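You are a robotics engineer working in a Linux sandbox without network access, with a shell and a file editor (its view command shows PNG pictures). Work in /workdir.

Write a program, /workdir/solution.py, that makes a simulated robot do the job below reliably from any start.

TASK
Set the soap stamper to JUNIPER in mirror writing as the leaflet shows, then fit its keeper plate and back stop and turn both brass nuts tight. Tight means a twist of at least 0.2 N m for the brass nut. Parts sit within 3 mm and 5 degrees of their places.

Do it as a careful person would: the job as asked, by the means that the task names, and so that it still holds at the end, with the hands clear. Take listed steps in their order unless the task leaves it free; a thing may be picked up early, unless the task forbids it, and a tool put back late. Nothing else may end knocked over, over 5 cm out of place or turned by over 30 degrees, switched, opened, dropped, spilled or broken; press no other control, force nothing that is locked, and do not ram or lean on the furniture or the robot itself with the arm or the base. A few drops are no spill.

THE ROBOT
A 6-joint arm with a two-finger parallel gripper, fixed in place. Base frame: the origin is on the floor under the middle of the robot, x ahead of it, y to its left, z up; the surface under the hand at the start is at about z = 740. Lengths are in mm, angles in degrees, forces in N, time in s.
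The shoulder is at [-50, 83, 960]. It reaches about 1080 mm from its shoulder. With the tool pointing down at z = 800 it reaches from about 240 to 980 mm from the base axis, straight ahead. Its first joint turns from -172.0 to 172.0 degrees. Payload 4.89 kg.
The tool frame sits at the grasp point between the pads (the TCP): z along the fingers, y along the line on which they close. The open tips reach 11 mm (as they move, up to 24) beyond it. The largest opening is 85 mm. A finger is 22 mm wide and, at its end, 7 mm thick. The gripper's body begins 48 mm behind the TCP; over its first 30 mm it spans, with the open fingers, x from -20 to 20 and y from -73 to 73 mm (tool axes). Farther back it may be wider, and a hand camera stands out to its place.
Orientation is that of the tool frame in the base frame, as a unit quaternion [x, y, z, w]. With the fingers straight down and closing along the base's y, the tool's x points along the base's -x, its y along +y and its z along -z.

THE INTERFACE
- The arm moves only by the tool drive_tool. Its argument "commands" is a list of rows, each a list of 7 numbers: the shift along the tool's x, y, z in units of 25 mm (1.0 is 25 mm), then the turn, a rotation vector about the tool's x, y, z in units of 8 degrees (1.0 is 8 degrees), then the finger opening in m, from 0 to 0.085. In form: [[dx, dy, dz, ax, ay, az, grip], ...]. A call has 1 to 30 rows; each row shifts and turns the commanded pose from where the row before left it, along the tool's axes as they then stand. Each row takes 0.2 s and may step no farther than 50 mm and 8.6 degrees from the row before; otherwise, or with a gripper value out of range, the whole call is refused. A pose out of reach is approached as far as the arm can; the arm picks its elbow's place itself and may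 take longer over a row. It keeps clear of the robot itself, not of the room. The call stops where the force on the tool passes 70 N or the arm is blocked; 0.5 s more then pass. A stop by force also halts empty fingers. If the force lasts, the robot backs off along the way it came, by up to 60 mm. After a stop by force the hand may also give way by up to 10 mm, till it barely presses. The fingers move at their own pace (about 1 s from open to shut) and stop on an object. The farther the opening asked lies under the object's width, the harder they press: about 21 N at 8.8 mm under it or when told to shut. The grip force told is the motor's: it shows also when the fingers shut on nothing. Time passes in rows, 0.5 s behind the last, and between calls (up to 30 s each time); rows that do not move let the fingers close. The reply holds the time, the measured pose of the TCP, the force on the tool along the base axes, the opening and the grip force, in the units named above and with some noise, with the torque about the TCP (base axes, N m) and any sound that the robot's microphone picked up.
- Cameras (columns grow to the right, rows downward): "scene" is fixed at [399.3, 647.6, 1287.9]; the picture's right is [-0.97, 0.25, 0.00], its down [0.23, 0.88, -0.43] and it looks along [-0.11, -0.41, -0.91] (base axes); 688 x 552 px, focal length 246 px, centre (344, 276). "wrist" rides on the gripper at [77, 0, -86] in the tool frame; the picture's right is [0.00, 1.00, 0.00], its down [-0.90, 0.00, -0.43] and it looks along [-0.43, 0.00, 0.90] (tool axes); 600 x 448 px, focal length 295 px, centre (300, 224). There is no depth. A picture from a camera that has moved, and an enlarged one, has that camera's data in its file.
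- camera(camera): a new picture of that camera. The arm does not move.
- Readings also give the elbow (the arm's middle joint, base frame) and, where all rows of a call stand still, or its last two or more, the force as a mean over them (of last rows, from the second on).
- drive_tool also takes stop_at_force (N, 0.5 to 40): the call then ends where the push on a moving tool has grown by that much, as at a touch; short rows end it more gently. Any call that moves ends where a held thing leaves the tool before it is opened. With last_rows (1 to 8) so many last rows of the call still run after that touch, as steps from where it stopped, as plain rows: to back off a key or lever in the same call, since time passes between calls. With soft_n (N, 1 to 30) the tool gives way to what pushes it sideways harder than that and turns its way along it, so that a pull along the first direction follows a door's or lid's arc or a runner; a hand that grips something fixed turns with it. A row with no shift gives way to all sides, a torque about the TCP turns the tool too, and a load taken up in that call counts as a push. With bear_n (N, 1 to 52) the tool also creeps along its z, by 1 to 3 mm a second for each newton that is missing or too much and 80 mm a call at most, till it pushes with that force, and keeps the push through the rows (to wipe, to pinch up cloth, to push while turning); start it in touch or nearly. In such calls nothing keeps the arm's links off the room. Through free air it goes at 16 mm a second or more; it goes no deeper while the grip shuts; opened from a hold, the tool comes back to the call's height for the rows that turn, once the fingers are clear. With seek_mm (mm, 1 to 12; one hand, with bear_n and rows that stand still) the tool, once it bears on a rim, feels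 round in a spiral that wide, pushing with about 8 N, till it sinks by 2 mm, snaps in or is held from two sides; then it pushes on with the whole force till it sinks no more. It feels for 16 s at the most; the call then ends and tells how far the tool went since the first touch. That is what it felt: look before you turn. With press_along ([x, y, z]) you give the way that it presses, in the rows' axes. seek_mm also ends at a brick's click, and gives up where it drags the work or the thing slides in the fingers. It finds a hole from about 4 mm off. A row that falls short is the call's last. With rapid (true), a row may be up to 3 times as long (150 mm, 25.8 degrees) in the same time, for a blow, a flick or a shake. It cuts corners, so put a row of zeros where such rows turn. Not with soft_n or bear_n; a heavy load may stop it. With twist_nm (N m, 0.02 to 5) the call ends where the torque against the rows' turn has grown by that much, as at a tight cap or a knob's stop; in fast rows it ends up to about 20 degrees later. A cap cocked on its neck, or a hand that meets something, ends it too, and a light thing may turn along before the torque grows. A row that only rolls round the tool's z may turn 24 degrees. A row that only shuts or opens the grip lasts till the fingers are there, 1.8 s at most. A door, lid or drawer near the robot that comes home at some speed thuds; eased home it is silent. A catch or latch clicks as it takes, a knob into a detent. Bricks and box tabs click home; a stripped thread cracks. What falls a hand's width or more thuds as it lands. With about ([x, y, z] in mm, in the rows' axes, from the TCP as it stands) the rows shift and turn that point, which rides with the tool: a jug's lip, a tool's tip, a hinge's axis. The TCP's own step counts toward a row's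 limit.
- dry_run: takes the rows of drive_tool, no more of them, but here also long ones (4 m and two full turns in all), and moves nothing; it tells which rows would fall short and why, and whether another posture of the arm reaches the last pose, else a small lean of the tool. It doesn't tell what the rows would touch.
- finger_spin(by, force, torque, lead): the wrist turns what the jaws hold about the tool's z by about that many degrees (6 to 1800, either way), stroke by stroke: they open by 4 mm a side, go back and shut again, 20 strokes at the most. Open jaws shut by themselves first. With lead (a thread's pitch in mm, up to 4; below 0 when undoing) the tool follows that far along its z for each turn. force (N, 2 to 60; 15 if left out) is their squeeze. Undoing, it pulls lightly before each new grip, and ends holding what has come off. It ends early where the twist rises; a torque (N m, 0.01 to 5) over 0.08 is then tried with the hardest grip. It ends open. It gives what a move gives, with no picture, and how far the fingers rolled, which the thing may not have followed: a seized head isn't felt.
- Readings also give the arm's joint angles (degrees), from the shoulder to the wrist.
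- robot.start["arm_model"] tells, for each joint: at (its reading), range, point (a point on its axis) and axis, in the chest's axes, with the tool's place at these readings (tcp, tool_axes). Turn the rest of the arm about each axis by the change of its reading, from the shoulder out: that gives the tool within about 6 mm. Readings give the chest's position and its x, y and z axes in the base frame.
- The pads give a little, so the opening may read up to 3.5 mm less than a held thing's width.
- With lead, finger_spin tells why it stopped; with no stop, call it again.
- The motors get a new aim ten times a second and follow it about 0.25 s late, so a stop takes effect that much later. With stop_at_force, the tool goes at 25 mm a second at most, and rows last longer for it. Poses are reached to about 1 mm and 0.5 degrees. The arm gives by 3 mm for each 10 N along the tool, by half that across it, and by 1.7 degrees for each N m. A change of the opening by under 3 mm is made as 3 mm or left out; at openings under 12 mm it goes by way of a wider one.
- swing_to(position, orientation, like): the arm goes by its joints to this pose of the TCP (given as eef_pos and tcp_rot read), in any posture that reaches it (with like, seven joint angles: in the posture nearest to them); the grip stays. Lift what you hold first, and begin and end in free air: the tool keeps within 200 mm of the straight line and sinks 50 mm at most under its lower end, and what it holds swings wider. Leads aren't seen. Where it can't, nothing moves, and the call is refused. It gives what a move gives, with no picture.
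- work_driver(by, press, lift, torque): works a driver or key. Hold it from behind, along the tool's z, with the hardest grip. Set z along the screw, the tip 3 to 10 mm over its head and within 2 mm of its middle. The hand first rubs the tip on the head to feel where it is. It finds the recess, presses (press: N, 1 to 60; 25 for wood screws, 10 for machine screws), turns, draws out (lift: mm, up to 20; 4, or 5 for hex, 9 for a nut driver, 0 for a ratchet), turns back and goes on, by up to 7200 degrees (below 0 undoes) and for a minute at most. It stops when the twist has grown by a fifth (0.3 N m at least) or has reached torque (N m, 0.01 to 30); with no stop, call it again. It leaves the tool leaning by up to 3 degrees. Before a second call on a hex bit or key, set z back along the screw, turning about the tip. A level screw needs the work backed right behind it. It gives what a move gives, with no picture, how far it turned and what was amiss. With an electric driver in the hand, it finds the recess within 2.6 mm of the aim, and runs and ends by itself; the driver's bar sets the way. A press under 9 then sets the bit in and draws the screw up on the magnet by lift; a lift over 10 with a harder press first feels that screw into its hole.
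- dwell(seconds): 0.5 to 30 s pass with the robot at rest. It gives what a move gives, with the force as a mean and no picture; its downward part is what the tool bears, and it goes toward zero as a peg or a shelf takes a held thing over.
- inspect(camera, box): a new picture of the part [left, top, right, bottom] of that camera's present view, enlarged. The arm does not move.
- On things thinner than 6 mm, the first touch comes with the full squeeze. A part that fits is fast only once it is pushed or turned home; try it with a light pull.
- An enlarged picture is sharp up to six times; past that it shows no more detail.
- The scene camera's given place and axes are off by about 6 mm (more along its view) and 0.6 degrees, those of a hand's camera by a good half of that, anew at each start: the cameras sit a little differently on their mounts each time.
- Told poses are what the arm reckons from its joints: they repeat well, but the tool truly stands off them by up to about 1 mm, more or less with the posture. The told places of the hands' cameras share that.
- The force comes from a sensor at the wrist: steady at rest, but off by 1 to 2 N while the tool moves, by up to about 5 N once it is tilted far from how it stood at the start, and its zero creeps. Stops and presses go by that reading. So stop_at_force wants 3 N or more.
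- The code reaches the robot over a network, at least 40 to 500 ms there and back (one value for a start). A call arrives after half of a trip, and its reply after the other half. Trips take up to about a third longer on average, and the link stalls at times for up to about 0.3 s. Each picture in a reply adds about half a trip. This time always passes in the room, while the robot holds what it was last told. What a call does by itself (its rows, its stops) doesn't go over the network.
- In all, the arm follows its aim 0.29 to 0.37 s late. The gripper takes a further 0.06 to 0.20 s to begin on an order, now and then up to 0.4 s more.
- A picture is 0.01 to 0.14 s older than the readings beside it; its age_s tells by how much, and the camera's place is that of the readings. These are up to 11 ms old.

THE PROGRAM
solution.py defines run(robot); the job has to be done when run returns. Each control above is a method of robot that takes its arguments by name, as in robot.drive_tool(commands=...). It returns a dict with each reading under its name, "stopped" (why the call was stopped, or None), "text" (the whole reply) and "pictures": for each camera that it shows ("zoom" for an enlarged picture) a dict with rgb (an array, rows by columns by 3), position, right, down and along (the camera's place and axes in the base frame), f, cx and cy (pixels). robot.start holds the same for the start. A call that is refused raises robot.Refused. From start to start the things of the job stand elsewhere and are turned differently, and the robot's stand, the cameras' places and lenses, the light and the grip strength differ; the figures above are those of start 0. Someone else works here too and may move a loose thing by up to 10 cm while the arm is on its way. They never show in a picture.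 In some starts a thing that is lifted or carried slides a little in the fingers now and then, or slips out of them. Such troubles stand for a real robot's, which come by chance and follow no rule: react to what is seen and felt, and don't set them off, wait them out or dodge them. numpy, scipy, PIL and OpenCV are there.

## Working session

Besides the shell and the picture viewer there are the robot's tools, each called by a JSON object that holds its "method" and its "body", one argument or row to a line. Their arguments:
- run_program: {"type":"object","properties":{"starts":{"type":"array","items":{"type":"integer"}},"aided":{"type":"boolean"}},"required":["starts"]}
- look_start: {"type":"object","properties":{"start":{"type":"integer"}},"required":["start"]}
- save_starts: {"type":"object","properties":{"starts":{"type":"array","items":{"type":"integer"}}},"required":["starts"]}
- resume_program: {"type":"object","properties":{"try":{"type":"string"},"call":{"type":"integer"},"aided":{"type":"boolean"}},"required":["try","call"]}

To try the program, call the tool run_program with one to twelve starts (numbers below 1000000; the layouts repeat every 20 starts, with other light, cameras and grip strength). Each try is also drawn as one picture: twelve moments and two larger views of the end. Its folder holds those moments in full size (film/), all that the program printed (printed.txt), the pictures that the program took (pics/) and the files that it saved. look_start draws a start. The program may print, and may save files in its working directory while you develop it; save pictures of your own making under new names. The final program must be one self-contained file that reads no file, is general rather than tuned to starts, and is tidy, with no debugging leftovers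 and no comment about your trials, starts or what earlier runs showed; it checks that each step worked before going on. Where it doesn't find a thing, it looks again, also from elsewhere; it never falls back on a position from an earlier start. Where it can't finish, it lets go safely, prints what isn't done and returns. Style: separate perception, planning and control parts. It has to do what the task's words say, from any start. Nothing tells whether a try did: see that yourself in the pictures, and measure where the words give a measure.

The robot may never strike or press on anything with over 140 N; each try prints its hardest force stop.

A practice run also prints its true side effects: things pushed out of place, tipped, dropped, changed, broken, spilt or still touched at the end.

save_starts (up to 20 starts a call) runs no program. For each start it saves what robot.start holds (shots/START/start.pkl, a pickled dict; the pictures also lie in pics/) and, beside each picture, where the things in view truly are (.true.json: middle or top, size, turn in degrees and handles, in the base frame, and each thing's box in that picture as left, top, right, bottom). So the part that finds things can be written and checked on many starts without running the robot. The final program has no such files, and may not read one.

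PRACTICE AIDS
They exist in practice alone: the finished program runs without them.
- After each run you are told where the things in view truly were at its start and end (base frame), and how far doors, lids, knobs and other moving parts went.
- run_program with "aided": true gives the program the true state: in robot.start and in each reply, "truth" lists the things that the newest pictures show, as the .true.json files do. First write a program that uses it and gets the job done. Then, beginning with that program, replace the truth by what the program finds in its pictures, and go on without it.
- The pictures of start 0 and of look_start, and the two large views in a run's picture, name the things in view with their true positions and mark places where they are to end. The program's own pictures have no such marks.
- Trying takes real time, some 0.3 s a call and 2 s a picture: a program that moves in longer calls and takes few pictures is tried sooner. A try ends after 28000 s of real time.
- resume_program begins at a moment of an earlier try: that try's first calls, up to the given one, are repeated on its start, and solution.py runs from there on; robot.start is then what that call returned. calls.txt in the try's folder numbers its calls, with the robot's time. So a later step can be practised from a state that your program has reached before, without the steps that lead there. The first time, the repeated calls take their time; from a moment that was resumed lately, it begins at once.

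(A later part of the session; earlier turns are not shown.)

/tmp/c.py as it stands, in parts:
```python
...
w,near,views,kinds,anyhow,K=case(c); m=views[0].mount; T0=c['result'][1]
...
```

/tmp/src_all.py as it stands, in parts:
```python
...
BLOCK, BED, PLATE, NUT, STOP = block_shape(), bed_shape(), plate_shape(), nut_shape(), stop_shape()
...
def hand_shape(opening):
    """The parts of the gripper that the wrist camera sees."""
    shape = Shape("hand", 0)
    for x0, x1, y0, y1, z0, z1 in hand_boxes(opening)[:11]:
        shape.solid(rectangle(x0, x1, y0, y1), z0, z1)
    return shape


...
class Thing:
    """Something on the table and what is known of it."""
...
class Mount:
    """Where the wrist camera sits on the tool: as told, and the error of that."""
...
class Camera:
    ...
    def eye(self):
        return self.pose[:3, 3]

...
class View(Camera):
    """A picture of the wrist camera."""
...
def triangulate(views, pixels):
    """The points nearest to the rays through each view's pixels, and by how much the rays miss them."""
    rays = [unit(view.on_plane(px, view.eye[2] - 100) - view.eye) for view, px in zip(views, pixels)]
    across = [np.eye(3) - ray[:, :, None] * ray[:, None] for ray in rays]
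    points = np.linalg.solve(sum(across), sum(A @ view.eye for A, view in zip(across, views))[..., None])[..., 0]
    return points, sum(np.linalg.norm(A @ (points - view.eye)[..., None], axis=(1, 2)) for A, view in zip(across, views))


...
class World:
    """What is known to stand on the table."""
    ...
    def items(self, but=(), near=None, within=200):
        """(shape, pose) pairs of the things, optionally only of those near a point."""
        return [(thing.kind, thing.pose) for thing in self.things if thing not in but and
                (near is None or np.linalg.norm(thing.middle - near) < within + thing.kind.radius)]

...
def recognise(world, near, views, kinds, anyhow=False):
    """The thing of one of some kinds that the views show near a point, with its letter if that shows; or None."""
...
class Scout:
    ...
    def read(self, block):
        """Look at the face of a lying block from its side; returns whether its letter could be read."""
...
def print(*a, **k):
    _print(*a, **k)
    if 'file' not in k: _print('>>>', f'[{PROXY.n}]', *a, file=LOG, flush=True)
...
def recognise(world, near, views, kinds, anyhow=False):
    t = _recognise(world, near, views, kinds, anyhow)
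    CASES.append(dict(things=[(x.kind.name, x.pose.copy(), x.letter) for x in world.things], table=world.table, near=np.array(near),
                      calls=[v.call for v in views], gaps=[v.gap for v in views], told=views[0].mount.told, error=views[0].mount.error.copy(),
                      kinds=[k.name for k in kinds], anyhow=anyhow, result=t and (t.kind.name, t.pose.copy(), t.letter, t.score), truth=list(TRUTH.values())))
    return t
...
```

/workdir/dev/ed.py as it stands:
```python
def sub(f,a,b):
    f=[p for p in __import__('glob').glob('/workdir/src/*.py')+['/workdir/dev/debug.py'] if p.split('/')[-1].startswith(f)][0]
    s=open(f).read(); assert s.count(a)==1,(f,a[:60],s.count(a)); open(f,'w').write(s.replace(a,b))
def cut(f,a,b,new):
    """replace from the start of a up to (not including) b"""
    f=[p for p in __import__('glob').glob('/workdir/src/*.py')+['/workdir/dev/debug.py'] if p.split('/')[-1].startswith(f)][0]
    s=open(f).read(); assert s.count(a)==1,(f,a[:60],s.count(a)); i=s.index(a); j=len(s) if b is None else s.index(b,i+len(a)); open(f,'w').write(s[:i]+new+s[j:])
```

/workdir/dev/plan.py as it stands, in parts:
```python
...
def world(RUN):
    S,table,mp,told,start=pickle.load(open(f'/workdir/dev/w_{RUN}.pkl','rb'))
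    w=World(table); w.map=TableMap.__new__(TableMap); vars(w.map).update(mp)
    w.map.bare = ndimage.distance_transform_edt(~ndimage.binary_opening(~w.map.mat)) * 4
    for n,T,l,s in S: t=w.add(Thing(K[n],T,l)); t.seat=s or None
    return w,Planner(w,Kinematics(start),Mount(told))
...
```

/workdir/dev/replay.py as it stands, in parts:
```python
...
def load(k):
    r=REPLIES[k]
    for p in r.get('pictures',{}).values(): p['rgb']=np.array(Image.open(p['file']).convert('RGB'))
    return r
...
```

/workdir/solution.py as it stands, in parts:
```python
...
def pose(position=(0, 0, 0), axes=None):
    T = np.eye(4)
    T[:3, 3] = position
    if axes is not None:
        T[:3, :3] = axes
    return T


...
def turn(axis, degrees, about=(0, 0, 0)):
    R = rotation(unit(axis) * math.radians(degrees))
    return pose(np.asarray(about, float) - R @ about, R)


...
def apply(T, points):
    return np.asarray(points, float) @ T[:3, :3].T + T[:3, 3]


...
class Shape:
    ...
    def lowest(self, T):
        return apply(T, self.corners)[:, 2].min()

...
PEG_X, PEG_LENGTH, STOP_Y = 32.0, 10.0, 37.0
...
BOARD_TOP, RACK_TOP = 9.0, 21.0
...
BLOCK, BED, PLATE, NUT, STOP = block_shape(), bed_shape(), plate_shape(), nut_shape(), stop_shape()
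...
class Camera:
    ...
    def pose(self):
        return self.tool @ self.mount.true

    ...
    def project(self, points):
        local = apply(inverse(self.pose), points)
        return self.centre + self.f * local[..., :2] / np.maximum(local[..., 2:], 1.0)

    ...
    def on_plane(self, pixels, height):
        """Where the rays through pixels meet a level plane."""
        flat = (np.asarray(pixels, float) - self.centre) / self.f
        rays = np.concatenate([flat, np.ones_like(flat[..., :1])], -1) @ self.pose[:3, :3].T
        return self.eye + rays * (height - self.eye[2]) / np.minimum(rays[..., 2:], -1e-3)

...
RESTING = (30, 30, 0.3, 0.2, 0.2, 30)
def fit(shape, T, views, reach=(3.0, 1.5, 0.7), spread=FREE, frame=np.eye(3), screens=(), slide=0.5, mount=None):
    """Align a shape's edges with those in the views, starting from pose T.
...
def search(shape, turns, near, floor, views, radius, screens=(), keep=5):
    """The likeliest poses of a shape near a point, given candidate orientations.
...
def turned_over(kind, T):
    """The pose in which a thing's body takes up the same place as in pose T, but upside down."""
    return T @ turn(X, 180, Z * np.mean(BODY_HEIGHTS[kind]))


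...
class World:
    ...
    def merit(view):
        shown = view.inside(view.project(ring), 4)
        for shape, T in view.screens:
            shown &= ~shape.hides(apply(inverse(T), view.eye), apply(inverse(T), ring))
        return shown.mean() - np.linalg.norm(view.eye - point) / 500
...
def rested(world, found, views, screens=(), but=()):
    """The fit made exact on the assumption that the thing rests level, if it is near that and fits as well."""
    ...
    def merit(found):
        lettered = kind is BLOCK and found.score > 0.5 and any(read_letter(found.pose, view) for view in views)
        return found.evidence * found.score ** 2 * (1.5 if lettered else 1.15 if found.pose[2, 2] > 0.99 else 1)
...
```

View /tmp/a.png

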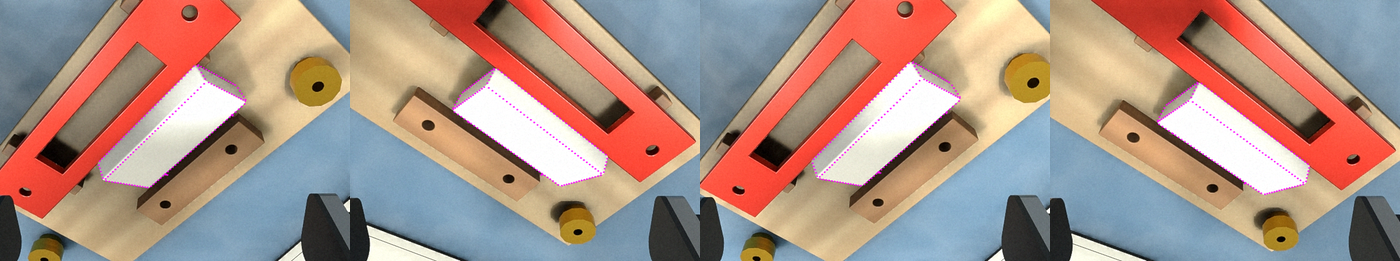

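```bash
cd /workdir; mkdir -p /tmp/stopcases && sed -i '/^D={n:v/,$d' /tmp/c.py && cat >> /tmp/c.py <<'E'
D={n:v for n,v,q in V}
def pack(v): return dict(rgb=v.rgb,position=(v.tool@v.mount.told)[:3,3],**dict(zip(('right','down','along'),(v.tool@v.mount.told)[:3,:3].T)),f=v.f,cx=v.centre[0]+.5,cy=v.centre[1]+.5)
for a,b in ((97,99),(441,443),(510,513),(564,566),(643,645),(698,700),(801,803)):
    vs=[D[a],D[b]]; near=triangulate(vs,[np.array(v.size)[None]/2 for v in vs])[0][0]
    pickle.dump(dict(c,things=[(t.kind.name,t.pose,t.letter) for t in w.things],near=near,pics=[pack(v) for v in vs]),open(f'/tmp/stopcases/030_start250_{a}.pkl','wb'))
rng=np.random.default_rng(0); n=0
for f in sorted(glob.glob('runs/0[23]*/cases.pkl')):
    R=f.split('/')[1]; cs=[c for c in pickle.load(open(f,'rb')) if c['anyhow'] and 'back stop' in c['kinds'] and len(c['calls'])>1]
    rep=pickle.load(open(f'runs/{R}/replies.pkl','rb'))
    files=sorted(glob.glob(f'runs/{R}/pics/*.png'),key=lambda f:(int(os.path.basename(f).split('_')[0]),f))
    for r in rep:
        for _,p in sorted(r.get('pictures',{}).items()): p['file']=files.pop(0)
    for i in rng.permutation(len(cs))[:7]:
        c2=cs[i]; pics=[dict(p,rgb=np.array(Image.open(p['file']).convert('RGB'))) for k in c2['calls'] for p in rep[k]['pictures'].values()]
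        pickle.dump(dict(c2,pics=pics),open(f'/tmp/stopcases/{R}_{c2["calls"][0]}.pkl','wb')); n+=1
_print(n,'cases')
E
python3 /tmp/c.py
cat > dev/stopreg.py <<'E'
"""stopreg.py part tag: two-view stop cases -> /tmp/stopreg_TAG_PART.pkl"""
exec(open('/workdir/dev/plan.py').read())
cv2.setNumThreads(1); out={}
for f in sorted(glob.glob('/tmp/stopcases/*.pkl'))[int(sys.argv[1])::2]:
    c=pickle.load(open(f,'rb')); w=World(c['table']); w.things=[Thing(K[n],T,l) for n,T,l in c['things']]
    m=Mount(c['told']); m.error=c['error']; vs=[View(p,m,[(hand_shape(g),np.eye(4))]) for p,g in zip(c['pics'],c['gaps'])]
    true=next((np.array(t['centre']) for t in c['truth'] if t['name']=='back stop'),np.zeros(3))
    t0=time.process_time(); t=recognise(w,c['near'],vs,[STOP],True)
    out[os.path.basename(f)[:-4]]=(np.linalg.norm(true-c['near']),t and t.score,t and np.linalg.norm(true-t.middle),time.process_time()-t0)
pickle.dump(out,open(f'/tmp/stopreg_{sys.argv[2]}_{sys.argv[1]}.pkl','wb'))
E
cat > dev/stopsum.py <<'E'
import pickle,sys,numpy as np
for tag in sys.argv[1:]:
    o={k:v for p in (0,1) for k,v in pickle.load(open(f'/tmp/stopreg_{tag}_{p}.pkl','rb')).items()}
    ok=lambda v:v[1] and v[1]>=0.6
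    near={k:v for k,v in o.items() if v[0]<30}
    print(tag,len(o),'cases, cpu %.1f;'%np.mean([v[3] for v in o.values()]),'stop there',len(near),'found',sum(bool(ok(v) and v[2]<4) for v in near.values()))
    print('  missed',[k.replace('_start',':') for k,v in sorted(near.items()) if not ok(v)])
    print('  wrong',[(k.replace('_start',':'),round(float(v[1]),2),round(v[2])) for k,v in sorted(o.items()) if ok(v) and v[2]>=4])
E
export OMP_NUM_THREADS=1 OPENBLAS_NUM_THREADS=1; (python3 dev/stopreg.py 0 old & python3 dev/stopreg.py 1 old; wait); python3 dev/stopsum.py old
```

```text
201 cases
old 208 cases, cpu 3.6; stop there 137 found 130
  missed ['024:151_35', '030:250_441', '030:250_510', '030:250_564', '030:250_643', '030:250_698', '031:250_369']
  wrong []
```

```bash
cd /workdir; ls; ls src dev; diff -q solution.py dev/final_030.py; wc -l solution.py src/*
```

```text
__pycache__
build.sh
dev
pics
runs
shots
solution.py
src
start0
dev:
base.py
bedcases.py
beddir.py
c1.py
c2.py
c3.py
c4.py
check.py
col.py
common.py
dbg.py
debug.py
dsheet.py
e1.py
e2.py
e3.py
e4.py
e5.py
e6.py
ed.py
endpic.py
far.py
final_026.py
final_030.py
hook.py
l.sh
m2.py
m3.py
m4.py
m5.py
m6.py
measure.py
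p.py
pegs.py
pegs2.py
plan.py
pocket.py
rand.py
rec.py
reg.py
replay.py
sheet.py
stat.py
stopreg.py
stopsum.py
t1.py
util.py
w_016_start41.pkl
w_016_start44.pkl
w_016_start49.pkl
w_016_start52.pkl
w_020_start80.pkl
w_020_start90.pkl
w_028_start212.pkl
wordpic.py

src:
00_head.py
10_shapes.py
20_vision.py
30_scene.py
40_planning.py
50_control.py
60_scout.py
70_job.py
  2348 solution.py
    87 src/00_head.py
   294 src/10_shapes.py
   305 src/20_vision.py
   406 src/30_scene.py
   404 src/40_planning.py
   128 src/50_control.py
   344 src/60_scout.py
   380 src/70_job.py
  4696 total
```

```bash
cd /workdir; cat src/30_scene.py
```

```text
# =============================================================================
# Perception: finding and recognising things
# =============================================================================

def spun(bases, step, span=360):
    """Each base orientation at every heading."""
    return np.array([(turn(Z, a) @ base)[:3, :3] for base in bases for a in np.arange(0, span, step)])


def all_turns(count, spins):
    """Orientations whose z axes cover the sphere evenly, each with several spins about that axis."""
    k = np.arange(count) + 0.5
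    height, around = 1 - 2 * k / count, k * math.pi * (3 - math.sqrt(5))
    axes = np.c_[np.sqrt(1 - height ** 2)[:, None] * np.c_[np.cos(around), np.sin(around)], height]
    return np.array([(swing(Z, axis) @ turn(Z, a))[:3, :3] for axis in axes for a in np.arange(spins) * 180 / spins])


# The ways in which each kind of thing rests on a level surface.
RESTS = {
    BLOCK: [np.eye(4), turn(Y, 90), turn(X, 90), turn(X, 106)],
    NUT: [np.eye(4), turn(X, 90), turn(X, 180)],
    STOP: [np.eye(4), turn(X, 90), turn(Y, 90), turn(X, 180)],
    PLATE: [np.eye(4)],
}
RESTING_TURNS = {
    BLOCK: np.vstack([spun(RESTS[BLOCK][:1], 9, 180), spun(RESTS[BLOCK][1:], 9)]),
    NUT: np.vstack([spun(RESTS[NUT][::2], 360), spun(RESTS[NUT][1:2], 10)]),
    STOP: np.vstack([spun(RESTS[STOP][::3], 6, 180), spun(RESTS[STOP][1:3], 6)]),
    PLATE: spun(RESTS[PLATE], 4, 180),
}
ANY_TURNS = {BLOCK: all_turns(150, 12), NUT: all_turns(250, 1), STOP: all_turns(220, 15), PLATE: all_turns(220, 18)}
BODY_HEIGHTS = {BLOCK: (0, NECK_TOP), NUT: (COLLAR_TOP, NUT_TOP), STOP: (PEG_LENGTH, STOP_TOP), PLATE: (0, PLATE_THICKNESS)}
CONFIRMED = 0.6         # the least score of a fit that is believed


def turned_over(kind, T):
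    """The pose in which a thing's body takes up the same place as in pose T, but upside down."""
    return T @ turn(X, 180, Z * np.mean(BODY_HEIGHTS[kind]))


def chroma(image):
    """Redness and blueness of each pixel, which shade changes little."""
    logs = np.log(np.asarray(image, np.float32) + 8)
    return logs[..., 0] - logs[..., 1], logs[..., 2] - logs[..., 1]


class TableMap:
    """The table from above, pieced together from overview pictures, with colours relative to the mat's."""

    CELL = 4.0
    ORIGIN = np.array([150.0, -600.0])
    SIZE = (240, 400)

    def __init__(self, views, height):
        self.points = self.ORIGIN + self.CELL * np.stack(np.indices(self.SIZE), -1)
        self.red, self.blue, self.light, nearness = np.zeros((4, *self.SIZE), np.float32)
        places = np.dstack([self.points, np.full(self.SIZE, height)])
        for view in views:
            pixels = view.project(places)
            column, row = np.clip(np.round(pixels), 0, np.array(view.size) - 1).astype(int).transpose(2, 0, 1)
            seen = view.inside(pixels, 2) & ~view.silhouette(view.screens, 18)[row, column]
            colours = view.sample(pixels)
            red, blue = chroma(colours)
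            mat = seen & (blue - red > np.percentile((blue - red)[seen], 70))
            near = seen / np.linalg.norm(places - view.eye, axis=-1)
            better = near > nearness
            nearness[better] = near[better]
            self.red[better] = (red - np.median(red[mat]))[better]
            self.blue[better] = (blue - np.median(blue[mat]))[better]
            self.light[better] = (colours.mean(-1) / np.median(colours[mat]))[better]
        self.seen = nearness > 0
        self.green = self.seen & (self.red + self.blue < -0.13) & (self.red < 0.16)
        self.wood = self.seen & (self.red > 0.23) & (self.blue < -0.2)
        self.mat = self.seen & (self.blue - self.red > -0.2) & ~self.green
        labels, _ = ndimage.label(ndimage.binary_opening(self.mat, iterations=2))
        largest = np.argwhere(labels == 1 + np.bincount(labels.ravel(), minlength=2)[1:].argmax())
        self.outline = cv2.convexHull((self.ORIGIN + self.CELL * largest).astype(np.float32))
        hull = np.zeros(self.SIZE, np.uint8)
        cv2.fillConvexPoly(hull, cv2.convexHull(largest[:, ::-1].astype(np.int32)), 1)
        self.inland = ndimage.distance_transform_edt(hull) * self.CELL      # distance from the mat's border
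        self.bare = ndimage.distance_transform_edt(~ndimage.binary_opening(~self.mat)) * self.CELL      # from all that is on it

    def at(self, field, places):
        cells = np.round((np.asarray(places)[..., :2] - self.ORIGIN) / self.CELL).astype(int)
        return field[np.clip(cells[..., 0], 0, self.SIZE[0] - 1), np.clip(cells[..., 1], 0, self.SIZE[1] - 1)]

    def peaks(self, mask, size, count):
        """The places on the mat round which a mask is densest."""
        density = ndimage.gaussian_filter((mask & (self.inland > 10)).astype(float), size / self.CELL)
        for _ in range(count):
            cell = np.unravel_index(density.argmax(), self.SIZE)
            if density[cell] < 0.02:
                return
            density[np.linalg.norm(self.points - self.points[cell], axis=-1) < 2.2 * size] = 0
            yield self.points[cell]

    def leaflet_feet(self):
        """Likely middles and headings of the leaflet's lower edge: paper behind a line, mat before it."""
        paper = self.seen & ~self.mat & ~self.wood & (self.light > 0.6)
        offsets = self.CELL * (np.stack(np.indices((115, 115)), -1) - 57)
        found = []
        for angle in range(-45, 46, 3):
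            behind, along = np.moveaxis(offsets @ turn(Z, angle)[:2, :2], -1, 0)
            band = (np.abs(along) < LEAFLET_WIDTH / 2) & (np.abs(behind) < 20)
            merit = np.minimum(*(cv2.filter2D(mask.astype(np.float32), -1, (band & side).astype(np.float32))
                                 for mask, side in ((paper, behind > 0), (self.mat, behind < 0))))
            cell = np.unravel_index(merit.argmax(), self.SIZE)
            found.append((merit[cell], self.points[cell], angle))
        return [(place, angle) for _, place, angle in sorted(found, key=lambda item: -item[0])[:4]]


class World:
    """What is known to stand on the table."""

    def __init__(self, table):
        self.table = self.told_table = table
        self.things = []
        self.map = None

    def all(self, kind):
        return [thing for thing in self.things if thing.kind is kind]

    def one(self, kind):
        return next(iter(self.all(kind)), None)

    @property
    def bed(self):
        return self.one(BED)

    def on_bed(self, thing):
        """A thing's pose in the bed's frame."""
        return inverse(self.bed.pose) @ thing.pose

    def sits(self, thing, seat):
        return seat.holds(self.on_bed(thing), thing.letter)

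    def seated(self, seat):
        return next((thing for thing in self.things if thing.seat is seat), None)

    def add(self, thing):
        self.things.append(thing)
        return thing

    def forget(self, thing):
        if thing in self.things:
            self.things.remove(thing)

    def items(self, but=(), near=None, within=200):
        """(shape, pose) pairs of the things, optionally only of those near a point."""
        return [(thing.kind, thing.pose) for thing in self.things if thing not in but and
                (near is None or np.linalg.norm(thing.middle - near) < within + thing.kind.radius)]

    def floor(self, place, but=()):
        """The height of the surface on which a small thing would rest at a place."""
        heights = self.table + np.arange(0, 36, 0.5)
        column = np.c_[np.tile(place[:2], (len(heights), 1)), heights]
        filled = np.zeros(len(heights), bool)
        for thing in self.things:
            if thing.kind in (BED, TYPE_BOARD, FITTINGS_BOARD, PLATE) and thing not in but:
                filled |= thing.kind.distance(apply(inverse(thing.pose), column)) < 0.3
        return heights[filled].max() if filled.any() else self.table


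def best_views(views, point, radius, count):
    """The views that show most of a point's surroundings, clear of the hand; of those the nearest."""
    ring = np.c_[circle(point[0], point[1], radius, 12), np.full(12, point[2])]

    def merit(view):
        shown = view.inside(view.project(ring), 4)
        for shape, T in view.screens:
            shown &= ~shape.hides(apply(inverse(T), view.eye), apply(inverse(T), ring))
        return shown.mean() - np.linalg.norm(view.eye - point) / 500
    return sorted(views, key=merit, reverse=True)[:count]


def find_level(shape, places, floor, views):
    """The best fit of a large, level thing near any of some places."""
    fits = []
    for place in places:
        near = np.r_[place[:2], floor + shape.middle[2]]
        shown = best_views(views, near, shape.radius, 2)
        for view in shown:
            starts = search(shape, spun([np.eye(4)], 4), near, floor, [view], 60, keep=3)
            fits += [fit(shape, T, shown, (7, 4, 2, 1), RESTING, slide=2.5) for T in starts]
    return max(fits, key=lambda found: found.evidence, default=None)


def find_leaflet(table_map, height, views):
    fits = []
    for place, angle in table_map.leaflet_feet():
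        T = shift(*place, height + 1) @ turn(Z, angle - 90) @ turn(X, LEAFLET_SLOPE)
        shown = sorted(views, key=lambda view: abs(view.eye[1] - place[1]))[:2]
        fits += [fit(LEAFLET, T @ shift(x=slip), shown, (14, 8, 4), (30, 30, 1, 1, 1, 10), slide=3) for slip in (-20, 0, 20)]
    return max(fits, key=lambda found: found.evidence)


def find_fixtures(world, views):
    """Enter the leaflet, the bed, the keeper plate and the two boards in the world, as far as they show."""
    table_map = world.map = TableMap(views, world.table + 5)
    leaflet = find_leaflet(table_map, world.table, views)
    beyond = np.zeros(table_map.SIZE, bool)
    if leaflet.score > 0.25:
        world.add(Thing(LEAFLET, leaflet.pose))
        local = (table_map.points - leaflet.pose[:2, 3]) @ unit(leaflet.pose[:2, :2].T).T
        beyond = (local[..., 1] > 0) & (np.abs(local[..., 0]) < LEAFLET_WIDTH / 2 + local[..., 1])
    other = table_map.seen & ~table_map.mat & ~table_map.wood
    places = [*table_map.peaks(table_map.green & ~beyond, 45, 2), *table_map.peaks(other & ~beyond, 45, 2)]
    bed = find_level(BED, places, world.table, views)
    if bed and bed.score > 0.5:
        world.add(Thing(BED, bed.pose))
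    reds = list(table_map.peaks((table_map.red > 0.45) & (table_map.blue > -0.7) & ~beyond, 30, 2))
    plates = [find_level(PLATE, reds, world.table + height, views) for height in (RACK_TOP, 0)]
    plate = max(filter(None, plates), key=lambda found: found.evidence, default=None)
    if plate and plate.score > 0.4:
        world.add(Thing(PLATE, plate.pose))
    boards = []
    grid = np.array(list(itertools.product(range(-110, 111, 10), range(-60, 61, 10), [0])))
    for place in table_map.peaks(table_map.wood & ~beyond, 60, 4):
        board = find_level(TYPE_BOARD, [place], world.table, views)
        if (board.score > 0.4 and table_map.at(table_map.mat, apply(board.pose, grid)).mean() < 0.3 and
                all(np.linalg.norm(board.middle - known.middle) > 130 for known in boards + world.all(BED))):
            boards.append(board)

    def rack_merit(T):
        """How likely a board is to be the one with the racks, lying this way round."""
        shown, rails = best_views(views, T[:3, 3], 120, 1), apply(T, (0, -40, RACK_TOP))
        plain, racked = (Fit(shape, T, shown, world.items()).evidence for shape in (TYPE_BOARD, FITTINGS_BOARD))
        return racked - plain + sum(100 for thing in world.all(PLATE) if np.linalg.norm(thing.middle - rails) < 30)
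    ways = [(board, board.pose @ turn(Z, a)) for board in boards for a in (0, 180)]
    chosen, T = max(ways, key=lambda way: rack_merit(way[1]), default=(None, None))
    for board in boards:
        world.add(Thing(FITTINGS_BOARD, T) if board is chosen else Thing(TYPE_BOARD, board.pose))


def unexplained_spots(world, view):
    """Pixels of a view round which there are edges that no known thing accounts for, the clearest first."""
    rows, columns = np.indices(view.rgb.shape[:2])
    ground = view.on_plane(np.dstack([columns, rows]), world.table + 10)
    scale = view.scale_at(ground[len(ground) // 3, ground.shape[1] // 2])
    known = np.zeros(rows.shape, np.uint8)
    small = []
    for thing in world.things:
        if thing.kind in (BLOCK, NUT, STOP, LEAFLET):
            small.append((thing.kind, thing.pose))
        else:
            for pixel in visible_edges(thing.kind, thing.pose, view)[2]:
                cv2.circle(known, tuple(np.round(pixel).astype(int).tolist()), int(2.5 + 2.5 * scale), 1, -1)
    known = (known > 0) | view.silhouette(small, 2 + 4 * scale) | view.silhouette(view.screens, 8)
    edges = (gradients(view.smooth)[0] > 0.06) & ~known & (world.map.at(world.map.inland, ground) > 8)
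    density = cv2.GaussianBlur(edges.astype(np.float32), (0, 0), 8 * scale) * scale
    summits = (density == cv2.dilate(density, np.ones((int(12 * scale) | 1,) * 2, np.uint8))) & (density > 0.07)
    spots = np.argwhere(summits)
    return [spot[::-1].astype(float) for spot in spots[np.argsort(-density[summits])]]


def colour_suits(shape, T, view):
    """Whether the colours inside a shape's outline could be those of such a thing."""
    inside = view.silhouette([(shape, T)], -1) & ~view.silhouette(view.screens, 2)
    around = view.silhouette([(shape, T)], 8 * view.scale_at(T[:3, 3])) & ~inside
    if inside.sum() < 20:
        return True
    red, blue = chroma(view.smooth[inside])
    light = view.smooth[inside].mean(1)
    contrast = light / np.median(view.smooth[around].mean(1))
    if shape is BLOCK:      # grey and dark; the more the light tints it, the darker it must be
        return np.percentile(contrast, 30) + max(0, abs(np.median(red - blue)) - 0.3) < 1.15
    if shape is NUT:
        return np.percentile(-blue, 85) > 0.6 or np.median(light) > 225
    if shape is STOP:       # bright on top, which is little of it where it stands on end
        return np.percentile(contrast, 90 if abs(T[2, 0]) > 0.7 else 70) - 2 * max(0, np.percentile(np.hypot(red, blue), 60) - 0.25) > 0.85
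    return np.median(red) > 0.25


def stands_free(shape, T, views, others):
    """Whether a shape at a pose is neither inside nor mostly behind other (shape, pose) pairs, nor made of their edges."""
    points = apply(T, shape.points[~shape.outline_only])        # without thin pegs, which may be in their holes
    if any(np.mean(other.distance(apply(inverse(place), points)) < -2) > 0.04 for other, place in others):
        return False
    hits = shown = whole = 0
    for view in views:
        _, _, pixels, normals = visible_edges(shape, T, view, others)
        scale, own = view.scale_at(T[:3, 3]), np.ones(len(pixels), bool)
        for other, place in others:
            _, _, known, across = visible_edges(other, place, view)
            apart = pixels[:, None] - known
            own &= ~((np.linalg.norm(apart, axis=2) < other.spacing * scale) & (np.abs(normals @ across.T) > 0.97) &
                     (np.abs((apart * across).sum(2)) < 0.8 * scale)).any(1)
        if own.sum() > 5:
            hits += edge_hits(view, pixels[own], normals[own], T[:3, 3]).sum()
        shown, whole = shown + len(pixels), whole + len(visible_edges(shape, T, view)[0])
    return hits > 0.27 * whole and (len(views) == 1 or hits > 0.42 * shown)


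def rested(world, found, views, screens=(), but=()):
    """The fit made exact on the assumption that the thing rests level, if it is near that and fits as well."""
    kind, T = (BLOCK if found.shape in LETTERED.values() else found.shape), found.pose
    up = T[2, :3]
    ups = [(rest @ turn(Z, a))[2, :3] for rest in RESTS[kind] for a in (0, 180)]
    if kind is NUT:
        ups = [Z, -Z, unit(up * (1, 1, 0))]
    nearest = max(ups, key=lambda other: other @ up)
    level = swing(T[:3, :3] @ nearest, Z, found.middle) @ T
    floor = world.floor(found.middle, but)
    if kind is STOP and nearest[2] > 0.9 and abs(kind.lowest(level) + PEG_LENGTH - world.table - RACK_TOP) < 1.2:
        floor = world.table + RACK_TOP - PEG_LENGTH
    if angle_between(nearest, up) > 7 or abs(floor - kind.lowest(level)) > 3:
        return found
    exact = fit(found.shape, lifted(level, floor - kind.lowest(level)), views, (1.5, 0.7), RESTING, screens=screens)
    return exact if exact.score > found.score - 0.04 else found


def locate(world, kind, near, views, radius=14, but=(), anyhow=False):
    """The best fit of a small thing near a point. With `anyhow` it need not rest level; that takes two views."""
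    screens = [item for item in world.items(but, near, 60) if item[0] is not LEAFLET]
    standing = [(shape, T) for shape, T in screens if shape in (BLOCK, NUT, STOP)]
    turns = np.vstack([RESTING_TURNS[kind], ANY_TURNS[kind]]) if anyhow else RESTING_TURNS[kind]
    size = kind.radius / 20
    fits = []
    for T in search(kind, turns, near, world.floor(near, but), views, radius, standing, keep=8 if anyhow else 5):
        middle = apply(T, kind.middle)
        if len(views) > 1:
            found = fit(kind, T, views, (2.5 * size, 1.5 * size, 0.7), screens=screens)
            fits.append(rested(world, found, views, screens, but))
            continue
        floors = {world.floor(middle + 5 * way, but) for way in (X, -X, Y, -Y)}
        if kind is STOP and T[2, 2] > 0.9:      # its pegs may hang in the holder
            floors |= {floor - PEG_LENGTH for floor in floors if floor > world.table + BOARD_TOP + PEG_LENGTH}
        for floor in floors:
            moved = views[0].on_plane(views[0].project(middle), middle[2] + floor - kind.lowest(T))
            fits.append(fit(kind, pose(moved - middle) @ T, views, (2.5 * size, 1.5 * size, 0.7), RESTING, screens=screens))
    if len(views) > 1 and fits and kind is not PLATE:
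        T = max(fits, key=lambda found: found.evidence).pose
        found = fit(kind, turned_over(kind, T), views, (2.5 * size, 1.5 * size, 0.7), screens=screens)
        fits.append(rested(world, found, views, screens, but))

    def merit(found):
        lettered = kind is BLOCK and found.score > 0.5 and any(read_letter(found.pose, view) for view in views)
        return found.evidence * found.score ** 2 * (1.5 if lettered else 1.15 if found.pose[2, 2] > 0.99 else 1)
    return next((found for found in sorted(fits, key=merit, reverse=True) if kind.lowest(found.pose) > world.table - 4 and
                 colour_suits(kind, found.pose, views[0]) and stands_free(kind, found.pose, views, screens)), None)


GLYPHS = {letter: glyph(letter, 4)[2:-2, 2:-2].astype(np.float32) for letter in STROKES}


def read_letter(T, view):
    """The letter on a block's face and the block's pose with that letter upright; None where it isn't clear."""
    if angle_between(T[:3, 2], view.eye - T[:3, 3]) > 65:
        return None
    y, x = (np.indices((84, 68)) + 0.5) / 4
    face = view.sample(view.project(apply(T, np.dstack([x - 8.5, y - 10.5, np.full(x.shape, BLOCK_TOP)]))))
    face = np.ascontiguousarray(face.min(2))
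    core = face[12:-12, 12:-12]
    face = np.clip(face, np.percentile(core, 35), np.percentile(core, 90))
    matches = [(cv2.matchTemplate(face[::way, ::way].copy(), shape, cv2.TM_CCOEFF_NORMED).max(), letter, way)
               for letter, shape in GLYPHS.items() for way in ((1,) if letter in SAME_UPSIDE_DOWN else (1, -1))]
    (best, letter, way), (second, _, _) = sorted(matches, reverse=True)[:2]
    if best < 0.6 or best - second < 0.04:
        return None
    return letter, T @ turn(Z, 0 if way > 0 else 180)


def upside_down(T, views, screens):
    """Whether the views show a back stop's pegs on the other side of its body than pose T has them."""
    evidence = 0.0
    for view in views:
        seen = fit(STOP, T, [view], (2, 1, 0.7), (1, 1, 1, 1, 1, 1), screens=screens).pose
        for way, place in ((-1, seen), (1, turned_over(STOP, seen))):
            index, _, pixels, normals = visible_edges(STOP, place, view, screens)
            pegs = STOP.outline_only[index]
            if pegs.sum() > 1:
                evidence += way * (edge_hits(view, pixels[pegs], normals[pegs], place[:3, 3]) - 0.3).sum()
    return evidence > 1


def recognise(world, near, views, kinds, anyhow=False):
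    """The thing of one of some kinds that the views show near a point, with its letter if that shows; or None."""
    fits = [locate(world, kind, near, views, min(0.75 * kind.radius, 45), anyhow=anyhow) for kind in kinds]
    fits = [found for found in fits if found and found.score > 0.5]
    if not fits:
        return None
    best = max(fits, key=lambda found: found.evidence * found.score ** 2)
    thing = Thing(best.shape, best.pose)
    thing.score = best.score
    if thing.kind is PLATE and thing.tilt > 90:
        thing.pose = turned_over(PLATE, thing.pose)
    if thing.kind is STOP and upside_down(thing.pose, views, world.items(world.all(LEAFLET), near, 60)):
        thing.pose = turned_over(STOP, thing.pose)
    if thing.kind is BLOCK:
        reading = next(filter(None, (read_letter(best.pose, view) for view in views)), None)
        if reading and (thing.tilt < 45 or all(other.letter != reading[0] for other in world.things)):
            thing.letter, thing.pose = reading
    return thing


def red_patch(world, view):
    """Where the largest red patch of a view lies, the leaflet aside; None if there is none."""
    red, blue = chroma(view.smooth)
    hidden = view.silhouette([*view.screens, *((thing.kind, thing.pose) for thing in world.all(LEAFLET))], 6)
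    labels, _ = ndimage.label(widened((red > 0.7) & (blue > -0.7) & ~hidden, 2))
    sizes = np.bincount(labels.ravel(), minlength=2)[1:]
    if sizes.max() < 500:
        return None
    return view.on_plane(np.argwhere(labels == 1 + sizes.argmax()).mean(0)[::-1], world.table + 15)
```

```bash
cd /workdir; cat dev/stopreg.py; cat dev/stopsum.py; ls /tmp/stopcases | wc -l; cat build.sh; cat dev/ed.py
```

```text
"""stopreg.py part tag: two-view stop cases -> /tmp/stopreg_TAG_PART.pkl"""
exec(open('/workdir/dev/plan.py').read())
cv2.setNumThreads(1); out={}
for f in sorted(glob.glob('/tmp/stopcases/*.pkl'))[int(sys.argv[1])::2]:
    c=pickle.load(open(f,'rb')); w=World(c['table']); w.things=[Thing(K[n],T,l) for n,T,l in c['things']]
    m=Mount(c['told']); m.error=c['error']; vs=[View(p,m,[(hand_shape(g),np.eye(4))]) for p,g in zip(c['pics'],c['gaps'])]
    true=next((np.array(t['centre']) for t in c['truth'] if t['name']=='back stop'),np.zeros(3))
    t0=time.process_time(); t=recognise(w,c['near'],vs,[STOP],True)
    out[os.path.basename(f)[:-4]]=(np.linalg.norm(true-c['near']),t and t.score,t and np.linalg.norm(true-t.middle),time.process_time()-t0)
pickle.dump(out,open(f'/tmp/stopreg_{sys.argv[2]}_{sys.argv[1]}.pkl','wb'))
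import pickle,sys,numpy as np
for tag in sys.argv[1:]:
    o={k:v for p in (0,1) for k,v in pickle.load(open(f'/tmp/stopreg_{tag}_{p}.pkl','rb')).items()}
    ok=lambda v:v[1] and v[1]>=0.6
    near={k:v for k,v in o.items() if v[0]<30}
    print(tag,len(o),'cases, cpu %.1f;'%np.mean([v[3] for v in o.values()]),'stop there',len(near),'found',sum(bool(ok(v) and v[2]<4) for v in near.values()))
    print('  missed',[k.replace('_start',':') for k,v in sorted(near.items()) if not ok(v)])
    print('  wrong',[(k.replace('_start',':'),round(float(v[1]),2),round(v[2])) for k,v in sorted(o.items()) if ok(v) and v[2]>=4])
208
#!/bin/bash
cd /workdir
if [ "$1" = final ]; then cat src/*.py > solution.py; else cat src/*.py dev/debug.py > solution.py; fi
python3 -m py_compile solution.py && wc -l solution.py
def sub(f,a,b):
    f=[p for p in __import__('glob').glob('/workdir/src/*.py')+['/workdir/dev/debug.py'] if p.split('/')[-1].startswith(f)][0]
    s=open(f).read(); assert s.count(a)==1,(f,a[:60],s.count(a)); open(f,'w').write(s.replace(a,b))
def cut(f,a,b,new):
    """replace from the start of a up to (not including) b"""
    f=[p for p in __import__('glob').glob('/workdir/src/*.py')+['/workdir/dev/debug.py'] if p.split('/')[-1].startswith(f)][0]
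    s=open(f).read(); assert s.count(a)==1,(f,a[:60],s.count(a)); i=s.index(a); j=len(s) if b is None else s.index(b,i+len(a)); open(f,'w').write(s[:i]+new+s[j:])
```

```bash
cd /workdir; sed -n 120,305p src/20_vision.py
```

```text
    slope /= colours.mean((1, 2))[:, None] + 25
    left, middle, right = slope[:, :-2], slope[:, 1:-1], slope[:, 2:]
    strength = np.clip((middle - 0.012) / 0.06, 0, 1)
    merit = (strength + 0.5 * middle) * np.exp(-0.7 * (across[2:-2] / reach) ** 2)
    merit *= (middle >= left) & (middle > right)
    best = merit.argmax(1)
    rows = np.arange(len(pixels))
    left, middle, right = left[rows, best], middle[rows, best], right[rows, best]
    offset = across[2:-2][best] + np.clip(0.5 * (right - left) / (2 * middle - left - right + 1e-9), -0.5, 0.5)
    return offset, strength[rows, best] * (merit[rows, best] > 0)


def edge_hits(view, pixels, normals, near):
    """How well (0 to 1) a view shows an edge at each pixel; `near` is a point of the thing."""
    tolerance = max(1.0, 0.4 * view.scale_at(near))
    offset, strength = find_edges(view, pixels, normals, 2 * tolerance)
    return np.sqrt(strength) * np.exp(-0.5 * (offset / tolerance) ** 2)


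class Fit:
    """A shape's pose, and how well the pictures bear it out.

    `score` is the share of the visible edges that are found where they should
    be; `evidence` also grows with the number of them. `least` is the lower of the
    shares of the lengthwise edges and of the rest: a fit that has slid along a
    long thing keeps much of its score, but not of that.
    """

    def __init__(self, shape, T, views, screens=(), slides=None):
        self.shape, self.pose = shape, T
        self.slides = np.zeros((len(views), 2)) if slides is None else slides
        hits, lengthwise = np.zeros(0), np.zeros(0, bool)
        for view, slide in zip(views, self.slides):
            index, _, pixels, normals = visible_edges(shape, T, view, screens)
            if len(pixels) >= 6:
                hits = np.r_[hits, edge_hits(view, pixels + slide, normals, T[:3, 3])]
                lengthwise = np.r_[lengthwise, np.abs(shape.tangents[index, 0]) > 0.9]
        self.score = hits.sum() / max(len(hits), 20)
        self.evidence = (hits - 0.35).sum()
        self.least = min((hits[group].sum() + 4 * self.score) / (group.sum() + 4) for group in (lengthwise, ~lengthwise))

    @property
    def middle(self):
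        return apply(self.pose, self.shape.middle)


FREE = (30, 30, 30, 30, 30, 30)
RESTING = (30, 30, 0.3, 0.2, 0.2, 30)


def fit(shape, T, views, reach=(3.0, 1.5, 0.7), spread=FREE, frame=np.eye(3), screens=(), slide=0.5, mount=None):
    """Align a shape's edges with those in the views, starting from pose T.

    `reach` lists the search distances of successive passes. `spread` says how
    far the pose may stray from T along and about the axes of `frame`. Each view
    may slide by about `slide`, which absorbs the arm's own error. With `mount`,
    the camera's mounting error is solved for as well.
    """
    start, middle = T, shape.middle
    size = 12 + 2 * len(views)
    slides = np.zeros((len(views), 2))
    scales = [view.scale_at(apply(T, middle)) for view in views]
    stiffness = np.r_[np.array(spread[:3], float), np.radians(spread[3:]),
                      np.array([4, 4, 4, 0.01, 0.01, 0.01]) * (1 if mount else 1e-6),
                      np.repeat(scales, 2) * (slide if len(views) > 1 else 1e-6)] ** -2.0
    for distance in np.repeat(reach, 2):
        centre = apply(T, middle)
        rows, errors, weights, widths = [], [], [], []
        for k, view in enumerate(views):
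            _, points, pixels, normals = visible_edges(shape, T, view, screens)
            if len(points) < 6:
                continue
            window = max(2.0, distance * scales[k])
            offset, strength = find_edges(view, pixels + slides[k], normals, window)
            local = apply(inverse(view.pose), points)
            pull = np.c_[normals, -(normals * local[:, :2]).sum(1) / local[:, 2]] * view.f / local[:, 2:]
            world = pull @ view.pose[:3, :3].T
            J = np.zeros((len(points), size))
            J[:, :3], J[:, 3:6] = world @ frame, np.cross(points - centre, world) @ frame
            J[:, 6:9], J[:, 9:12] = -pull, -np.cross(local, pull)
            J[:, 12 + 2 * k:14 + 2 * k] = normals
            rows.append(J)
            errors.append(offset)
            weights.append(strength * min(1.0, 150 / len(points)))
            widths.append(np.full(len(points), 0.35 * window))
        if not rows:
            break
        J, errors, weights, widths = (np.concatenate(part) for part in (rows, errors, weights, widths))
        error = mount.error if mount else np.eye(4)
        strayed = np.r_[(centre - apply(start, middle)) @ frame, rotvec_of(T[:3, :3] @ start[:3, :3].T) @ frame,
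                        error[:3, 3], rotvec_of(error), slides.ravel()]
        step = np.zeros(size)
        for loosen in (2.0, 1.4, 1.0, 1.0):
            w = weights / (1 + ((errors - J @ step) / (loosen * widths)) ** 2) ** 2 / (2 * widths) ** 2
            step = np.linalg.solve(J.T @ (w[:, None] * J) + np.diag(stiffness), J.T @ (w * errors) - stiffness * strayed)
        R = rotation(frame @ step[3:6])
        T = pose(centre + frame @ step[:3] - R @ centre, R) @ T
        slides += step[12:].reshape(-1, 2)
        if mount:
            mount.error = mount.error @ pose(step[6:9], rotation(step[9:12]))
    return Fit(shape, T, views, screens, slides)


def match_turns(shape, turns, middles, view, radius, screens=()):
    """Slide the shape's edges over a view, for each of many orientations.

    Returns for each orientation the best merit and the pixel of the shape's middle there.
    """
    near = middles.mean(0)
    cell = max(shape.radius / 20, 1.2 / view.scale_at(near))
    step = cell * view.scale_at(near)
    play = int(math.ceil(radius / cell))
    half = play + int(1.6 * shape.radius / cell) + 4
    origin = view.project(near) - half * step
    warp = np.c_[np.eye(2) * step, origin]

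    def coarse(image, **border):
        return cv2.warpAffine(image, warp, (2 * half + 1,) * 2, flags=cv2.INTER_LINEAR | cv2.WARP_INVERSE_MAP, **border)

    slope, direction = gradients(coarse(cv2.GaussianBlur(view.smooth, (0, 0), 0.35 * step), borderMode=cv2.BORDER_REPLICATE))
    square = np.ones((3, 3), np.uint8)
    strength = np.sqrt(np.clip((slope - 0.02) / 0.12, 0, 1)) * slope / (cv2.dilate(slope, square) + 1e-6)
    clear = coarse((~view.silhouette([*view.screens, *screens], 2)).astype(np.float32)) > 0.5
    maps = []
    for k in range(8):
        response = (strength * np.cos(direction - k * math.pi / 8) ** 6).astype(np.float32)
        maps.append(np.where(clear, 0.5 * (response + cv2.dilate(response, square)) - 0.3, 0))
    windows = np.lib.stride_tricks.sliding_window_view(np.array(maps), (2 * play + 1,) * 2, axis=(1, 2))

    merits, pixels = [], []
    for first in range(0, len(turns), 100):
        R, middle = turns[first:first + 100], middles[first:first + 100, None]
        seen, outline = facing_edges(shape, (view.eye - middle) @ R + shape.middle)
        points = (shape.points - shape.middle) @ R.transpose(0, 2, 1) + middle
        places = view.project(points)
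        along = view.project(points + shape.tangents @ R.transpose(0, 2, 1)) - places
        bins = np.round(np.arctan2(along[..., 0], -along[..., 1]) * 8 / math.pi).astype(int) % 8
        cells = np.clip(np.round((places - origin) / step).astype(int) - play, 0, windows.shape[1] - 1)
        weights = np.linalg.norm(along, axis=-1) * np.where(outline, 1.0, 0.7) / view.scale_at(near)
        for i, keep in enumerate(seen):
            total = np.tensordot(weights[i, keep], windows[bins[i, keep], cells[i, keep, 1], cells[i, keep, 0]], 1)
            row, column = np.unravel_index(total.argmax(), total.shape)
            merits.append(total[row, column])
            pixels.append(view.project(middle[i, 0]) + (np.array([column, row]) - play) * step)
    return np.array(merits), np.array(pixels)


def triangulate(views, pixels):
    """The points nearest to the rays through each view's pixels, and by how much the rays miss them."""
    rays = [unit(view.on_plane(px, view.eye[2] - 100) - view.eye) for view, px in zip(views, pixels)]
    across = [np.eye(3) - ray[:, :, None] * ray[:, None] for ray in rays]
    points = np.linalg.solve(sum(across), sum(A @ view.eye for A, view in zip(across, views))[..., None])[..., 0]
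    return points, sum(np.linalg.norm(A @ (points - view.eye)[..., None], axis=(1, 2)) for A, view in zip(across, views))


def search(shape, turns, near, floor, views, radius, screens=(), keep=5):
    """The likeliest poses of a shape near a point, given candidate orientations.

    With one view the shape is taken to rest at height `floor`; two give its height.
    """
    drops = -((shape.corners - shape.middle) @ turns[:, 2].T).min(0)
    middles = np.c_[np.tile(near[:2], (len(turns), 1)), floor + drops]
    merits, pixels = zip(*(match_turns(shape, turns, middles, view, radius, screens) for view in views))
    if len(views) == 1:
        merits = merits[0]
        middles = np.array([views[0].on_plane(px, z) for px, z in zip(pixels[0], middles[:, 2])])
    else:
        middles, miss = triangulate(views, pixels)
        merits = sum(merits) / (1 + (miss / (0.2 * shape.radius)) ** 2)
    found = []
    for i in np.argsort(-merits)[:20 * keep]:
        T = pose(middles[i] - turns[i] @ shape.middle, turns[i])
        if all(difference(shape, T, other) > 0.25 * shape.radius for other in found):
            found.append(T)
    return found[:keep]


def difference(shape, A, B):
    """How far a shape's corners lie apart in two poses, allowing for its symmetry."""
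    if shape is NUT:
        axis = np.array([(0, 0, -8.0), (0, 0, 26.0)])
        return np.linalg.norm(apply(A, axis) - apply(B, axis), axis=1).max()
    twins = (0,) if shape is BED or shape is FITTINGS_BOARD else (0, 180)
    return min(np.linalg.norm(apply(A, shape.corners) - apply(B @ turn(Z, a), shape.corners), axis=1).max() for a in twins)
```

```bash
cd /workdir; cp -r src /tmp/src_030; python3 - <<'E'
exec(open('dev/ed.py').read())
sub('30','''def locate(world, kind, near, views, radius=14''','''def nudged(found, views, reach, screens):
    """The best fit to be reached from poses that are a little turned or shifted from a fit's own."""
    shape = found.shape
    nudges = [move for axis in np.vstack([np.eye(3), -np.eye(3)])
              for move in (turn(axis, 15, shape.middle), pose(0.15 * shape.radius * axis))]
    for _ in range(3):
        fits = [fit(shape, found.pose @ nudge, views, reach, screens=screens) for nudge in nudges]
        best = max(fits, key=lambda other: other.evidence)
        if best.evidence < found.evidence + 2:
            break
        found = best
    return found


def locate(world, kind, near, views, radius=14''')
cut('30','''    size = kind.radius / 20
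    fits = []''','''    def merit(found):
        lettered''','''    reach = (kind.radius / 8, kind.radius * 0.075, 0.7)
    fits = []
    for T in search(kind, turns, near, world.floor(near, but), views, radius, standing, keep=8 if anyhow else 5):
        middle = apply(T, kind.middle)
        if len(views) > 1:
            fits.append(rested(world, fit(kind, T, views, reach, screens=screens), views, screens, but))
            continue
        floors = {world.floor(middle + 5 * way, but) for way in (X, -X, Y, -Y)}
        if kind is STOP and T[2, 2] > 0.9:      # its pegs may hang in the holder
            floors |= {floor - PEG_LENGTH for floor in floors if floor > world.table + BOARD_TOP + PEG_LENGTH}
        for floor in floors:
            moved = views[0].on_plane(views[0].project(middle), middle[2] + floor - kind.lowest(T))
            fits.append(fit(kind, pose(moved - middle) @ T, views, reach, RESTING, screens=screens))
    if len(views) > 1 and fits and kind is not PLATE:
        best = max(fits, key=lambda found: found.evidence)
        if kind is STOP and anyhow and 0.35 < best.score < 0.8:
            best = nudged(best, views, reach, screens)
            fits.append(rested(world, best, views, screens, but))
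        fits.append(rested(world, fit(kind, turned_over(kind, best.pose), views, reach, screens=screens), views, screens, but))

''')
E
./build.sh >/dev/null; export OMP_NUM_THREADS=1 OPENBLAS_NUM_THREADS=1; head -20 dev/plan.py; (timeout 560 python3 dev/stopreg.py 0 nudge & timeout 560 python3 dev/stopreg.py 1 nudge; wait); python3 dev/stopsum.py old nudge; cp dev/final_030.py solution.py
```

```text
"""exec: source + world(RUN) from /tmp/w_RUN.pkl + solve(): the job at planner level"""
import sys,os,glob,pickle,time
_src=''.join(open(f).read() for f in sorted(glob.glob('/workdir/src/*.py'))); open('/tmp/src_all.py','w').write(_src); exec(compile(_src,'/tmp/src_all.py','exec'))
np.set_printoptions(precision=1,suppress=True,linewidth=200)
K={k.name:k for k in (BLOCK,NUT,STOP,PLATE,BED,TYPE_BOARD,FITTINGS_BOARD,LEAFLET)}
def world(RUN):
    S,table,mp,told,start=pickle.load(open(f'/workdir/dev/w_{RUN}.pkl','rb'))
    w=World(table); w.map=TableMap.__new__(TableMap); vars(w.map).update(mp)
    w.map.bare = ndimage.distance_transform_edt(~ndimage.binary_opening(~w.map.mat)) * 4
    for n,T,l,s in S: t=w.add(Thing(K[n],T,l)); t.seat=s or None
    return w,Planner(w,Kinematics(start),Mount(told))
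def bring(P,thing,seat,log):
    w=P.world
    def turn_up(t):
        plan=P.turning(t,t.pose)
        if plan is None:
            o=P.obstacle(t)
            if o: log.append('obst'); return turn_up(o)
            p=P.push(t)
            if not p: log.append('STUCK'); return False
old 208 cases, cpu 3.6; stop there 137 found 130
  missed ['024:151_35', '030:250_441', '030:250_510', '030:250_564', '030:250_643', '030:250_698', '031:250_369']
  wrong []
nudge 208 cases, cpu 4.0; stop there 137 found 132
  missed ['030:250_441', '030:250_510', '030:250_564', '030:250_643', '031:250_369']
  wrong []
```

```bash
cd /workdir; python3 - <<'E'
exec(open('dev/ed.py').read())
sub('30','''hits > 0.42 * shown)''','''hits > (0.35 if shape is STOP else 0.42) * shown)''')
E
export OMP_NUM_THREADS=1 OPENBLAS_NUM_THREADS=1; (timeout 560 python3 dev/stopreg.py 0 nudge35 & timeout 560 python3 dev/stopreg.py 1 nudge35; wait); python3 dev/stopsum.py old nudge35
```

```text
old 208 cases, cpu 3.6; stop there 137 found 130
  missed ['024:151_35', '030:250_441', '030:250_510', '030:250_564', '030:250_643', '030:250_698', '031:250_369']
  wrong []
nudge35 208 cases, cpu 3.8; stop there 137 found 134
  missed ['030:250_510', '030:250_643', '031:250_369']
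  wrong []
```

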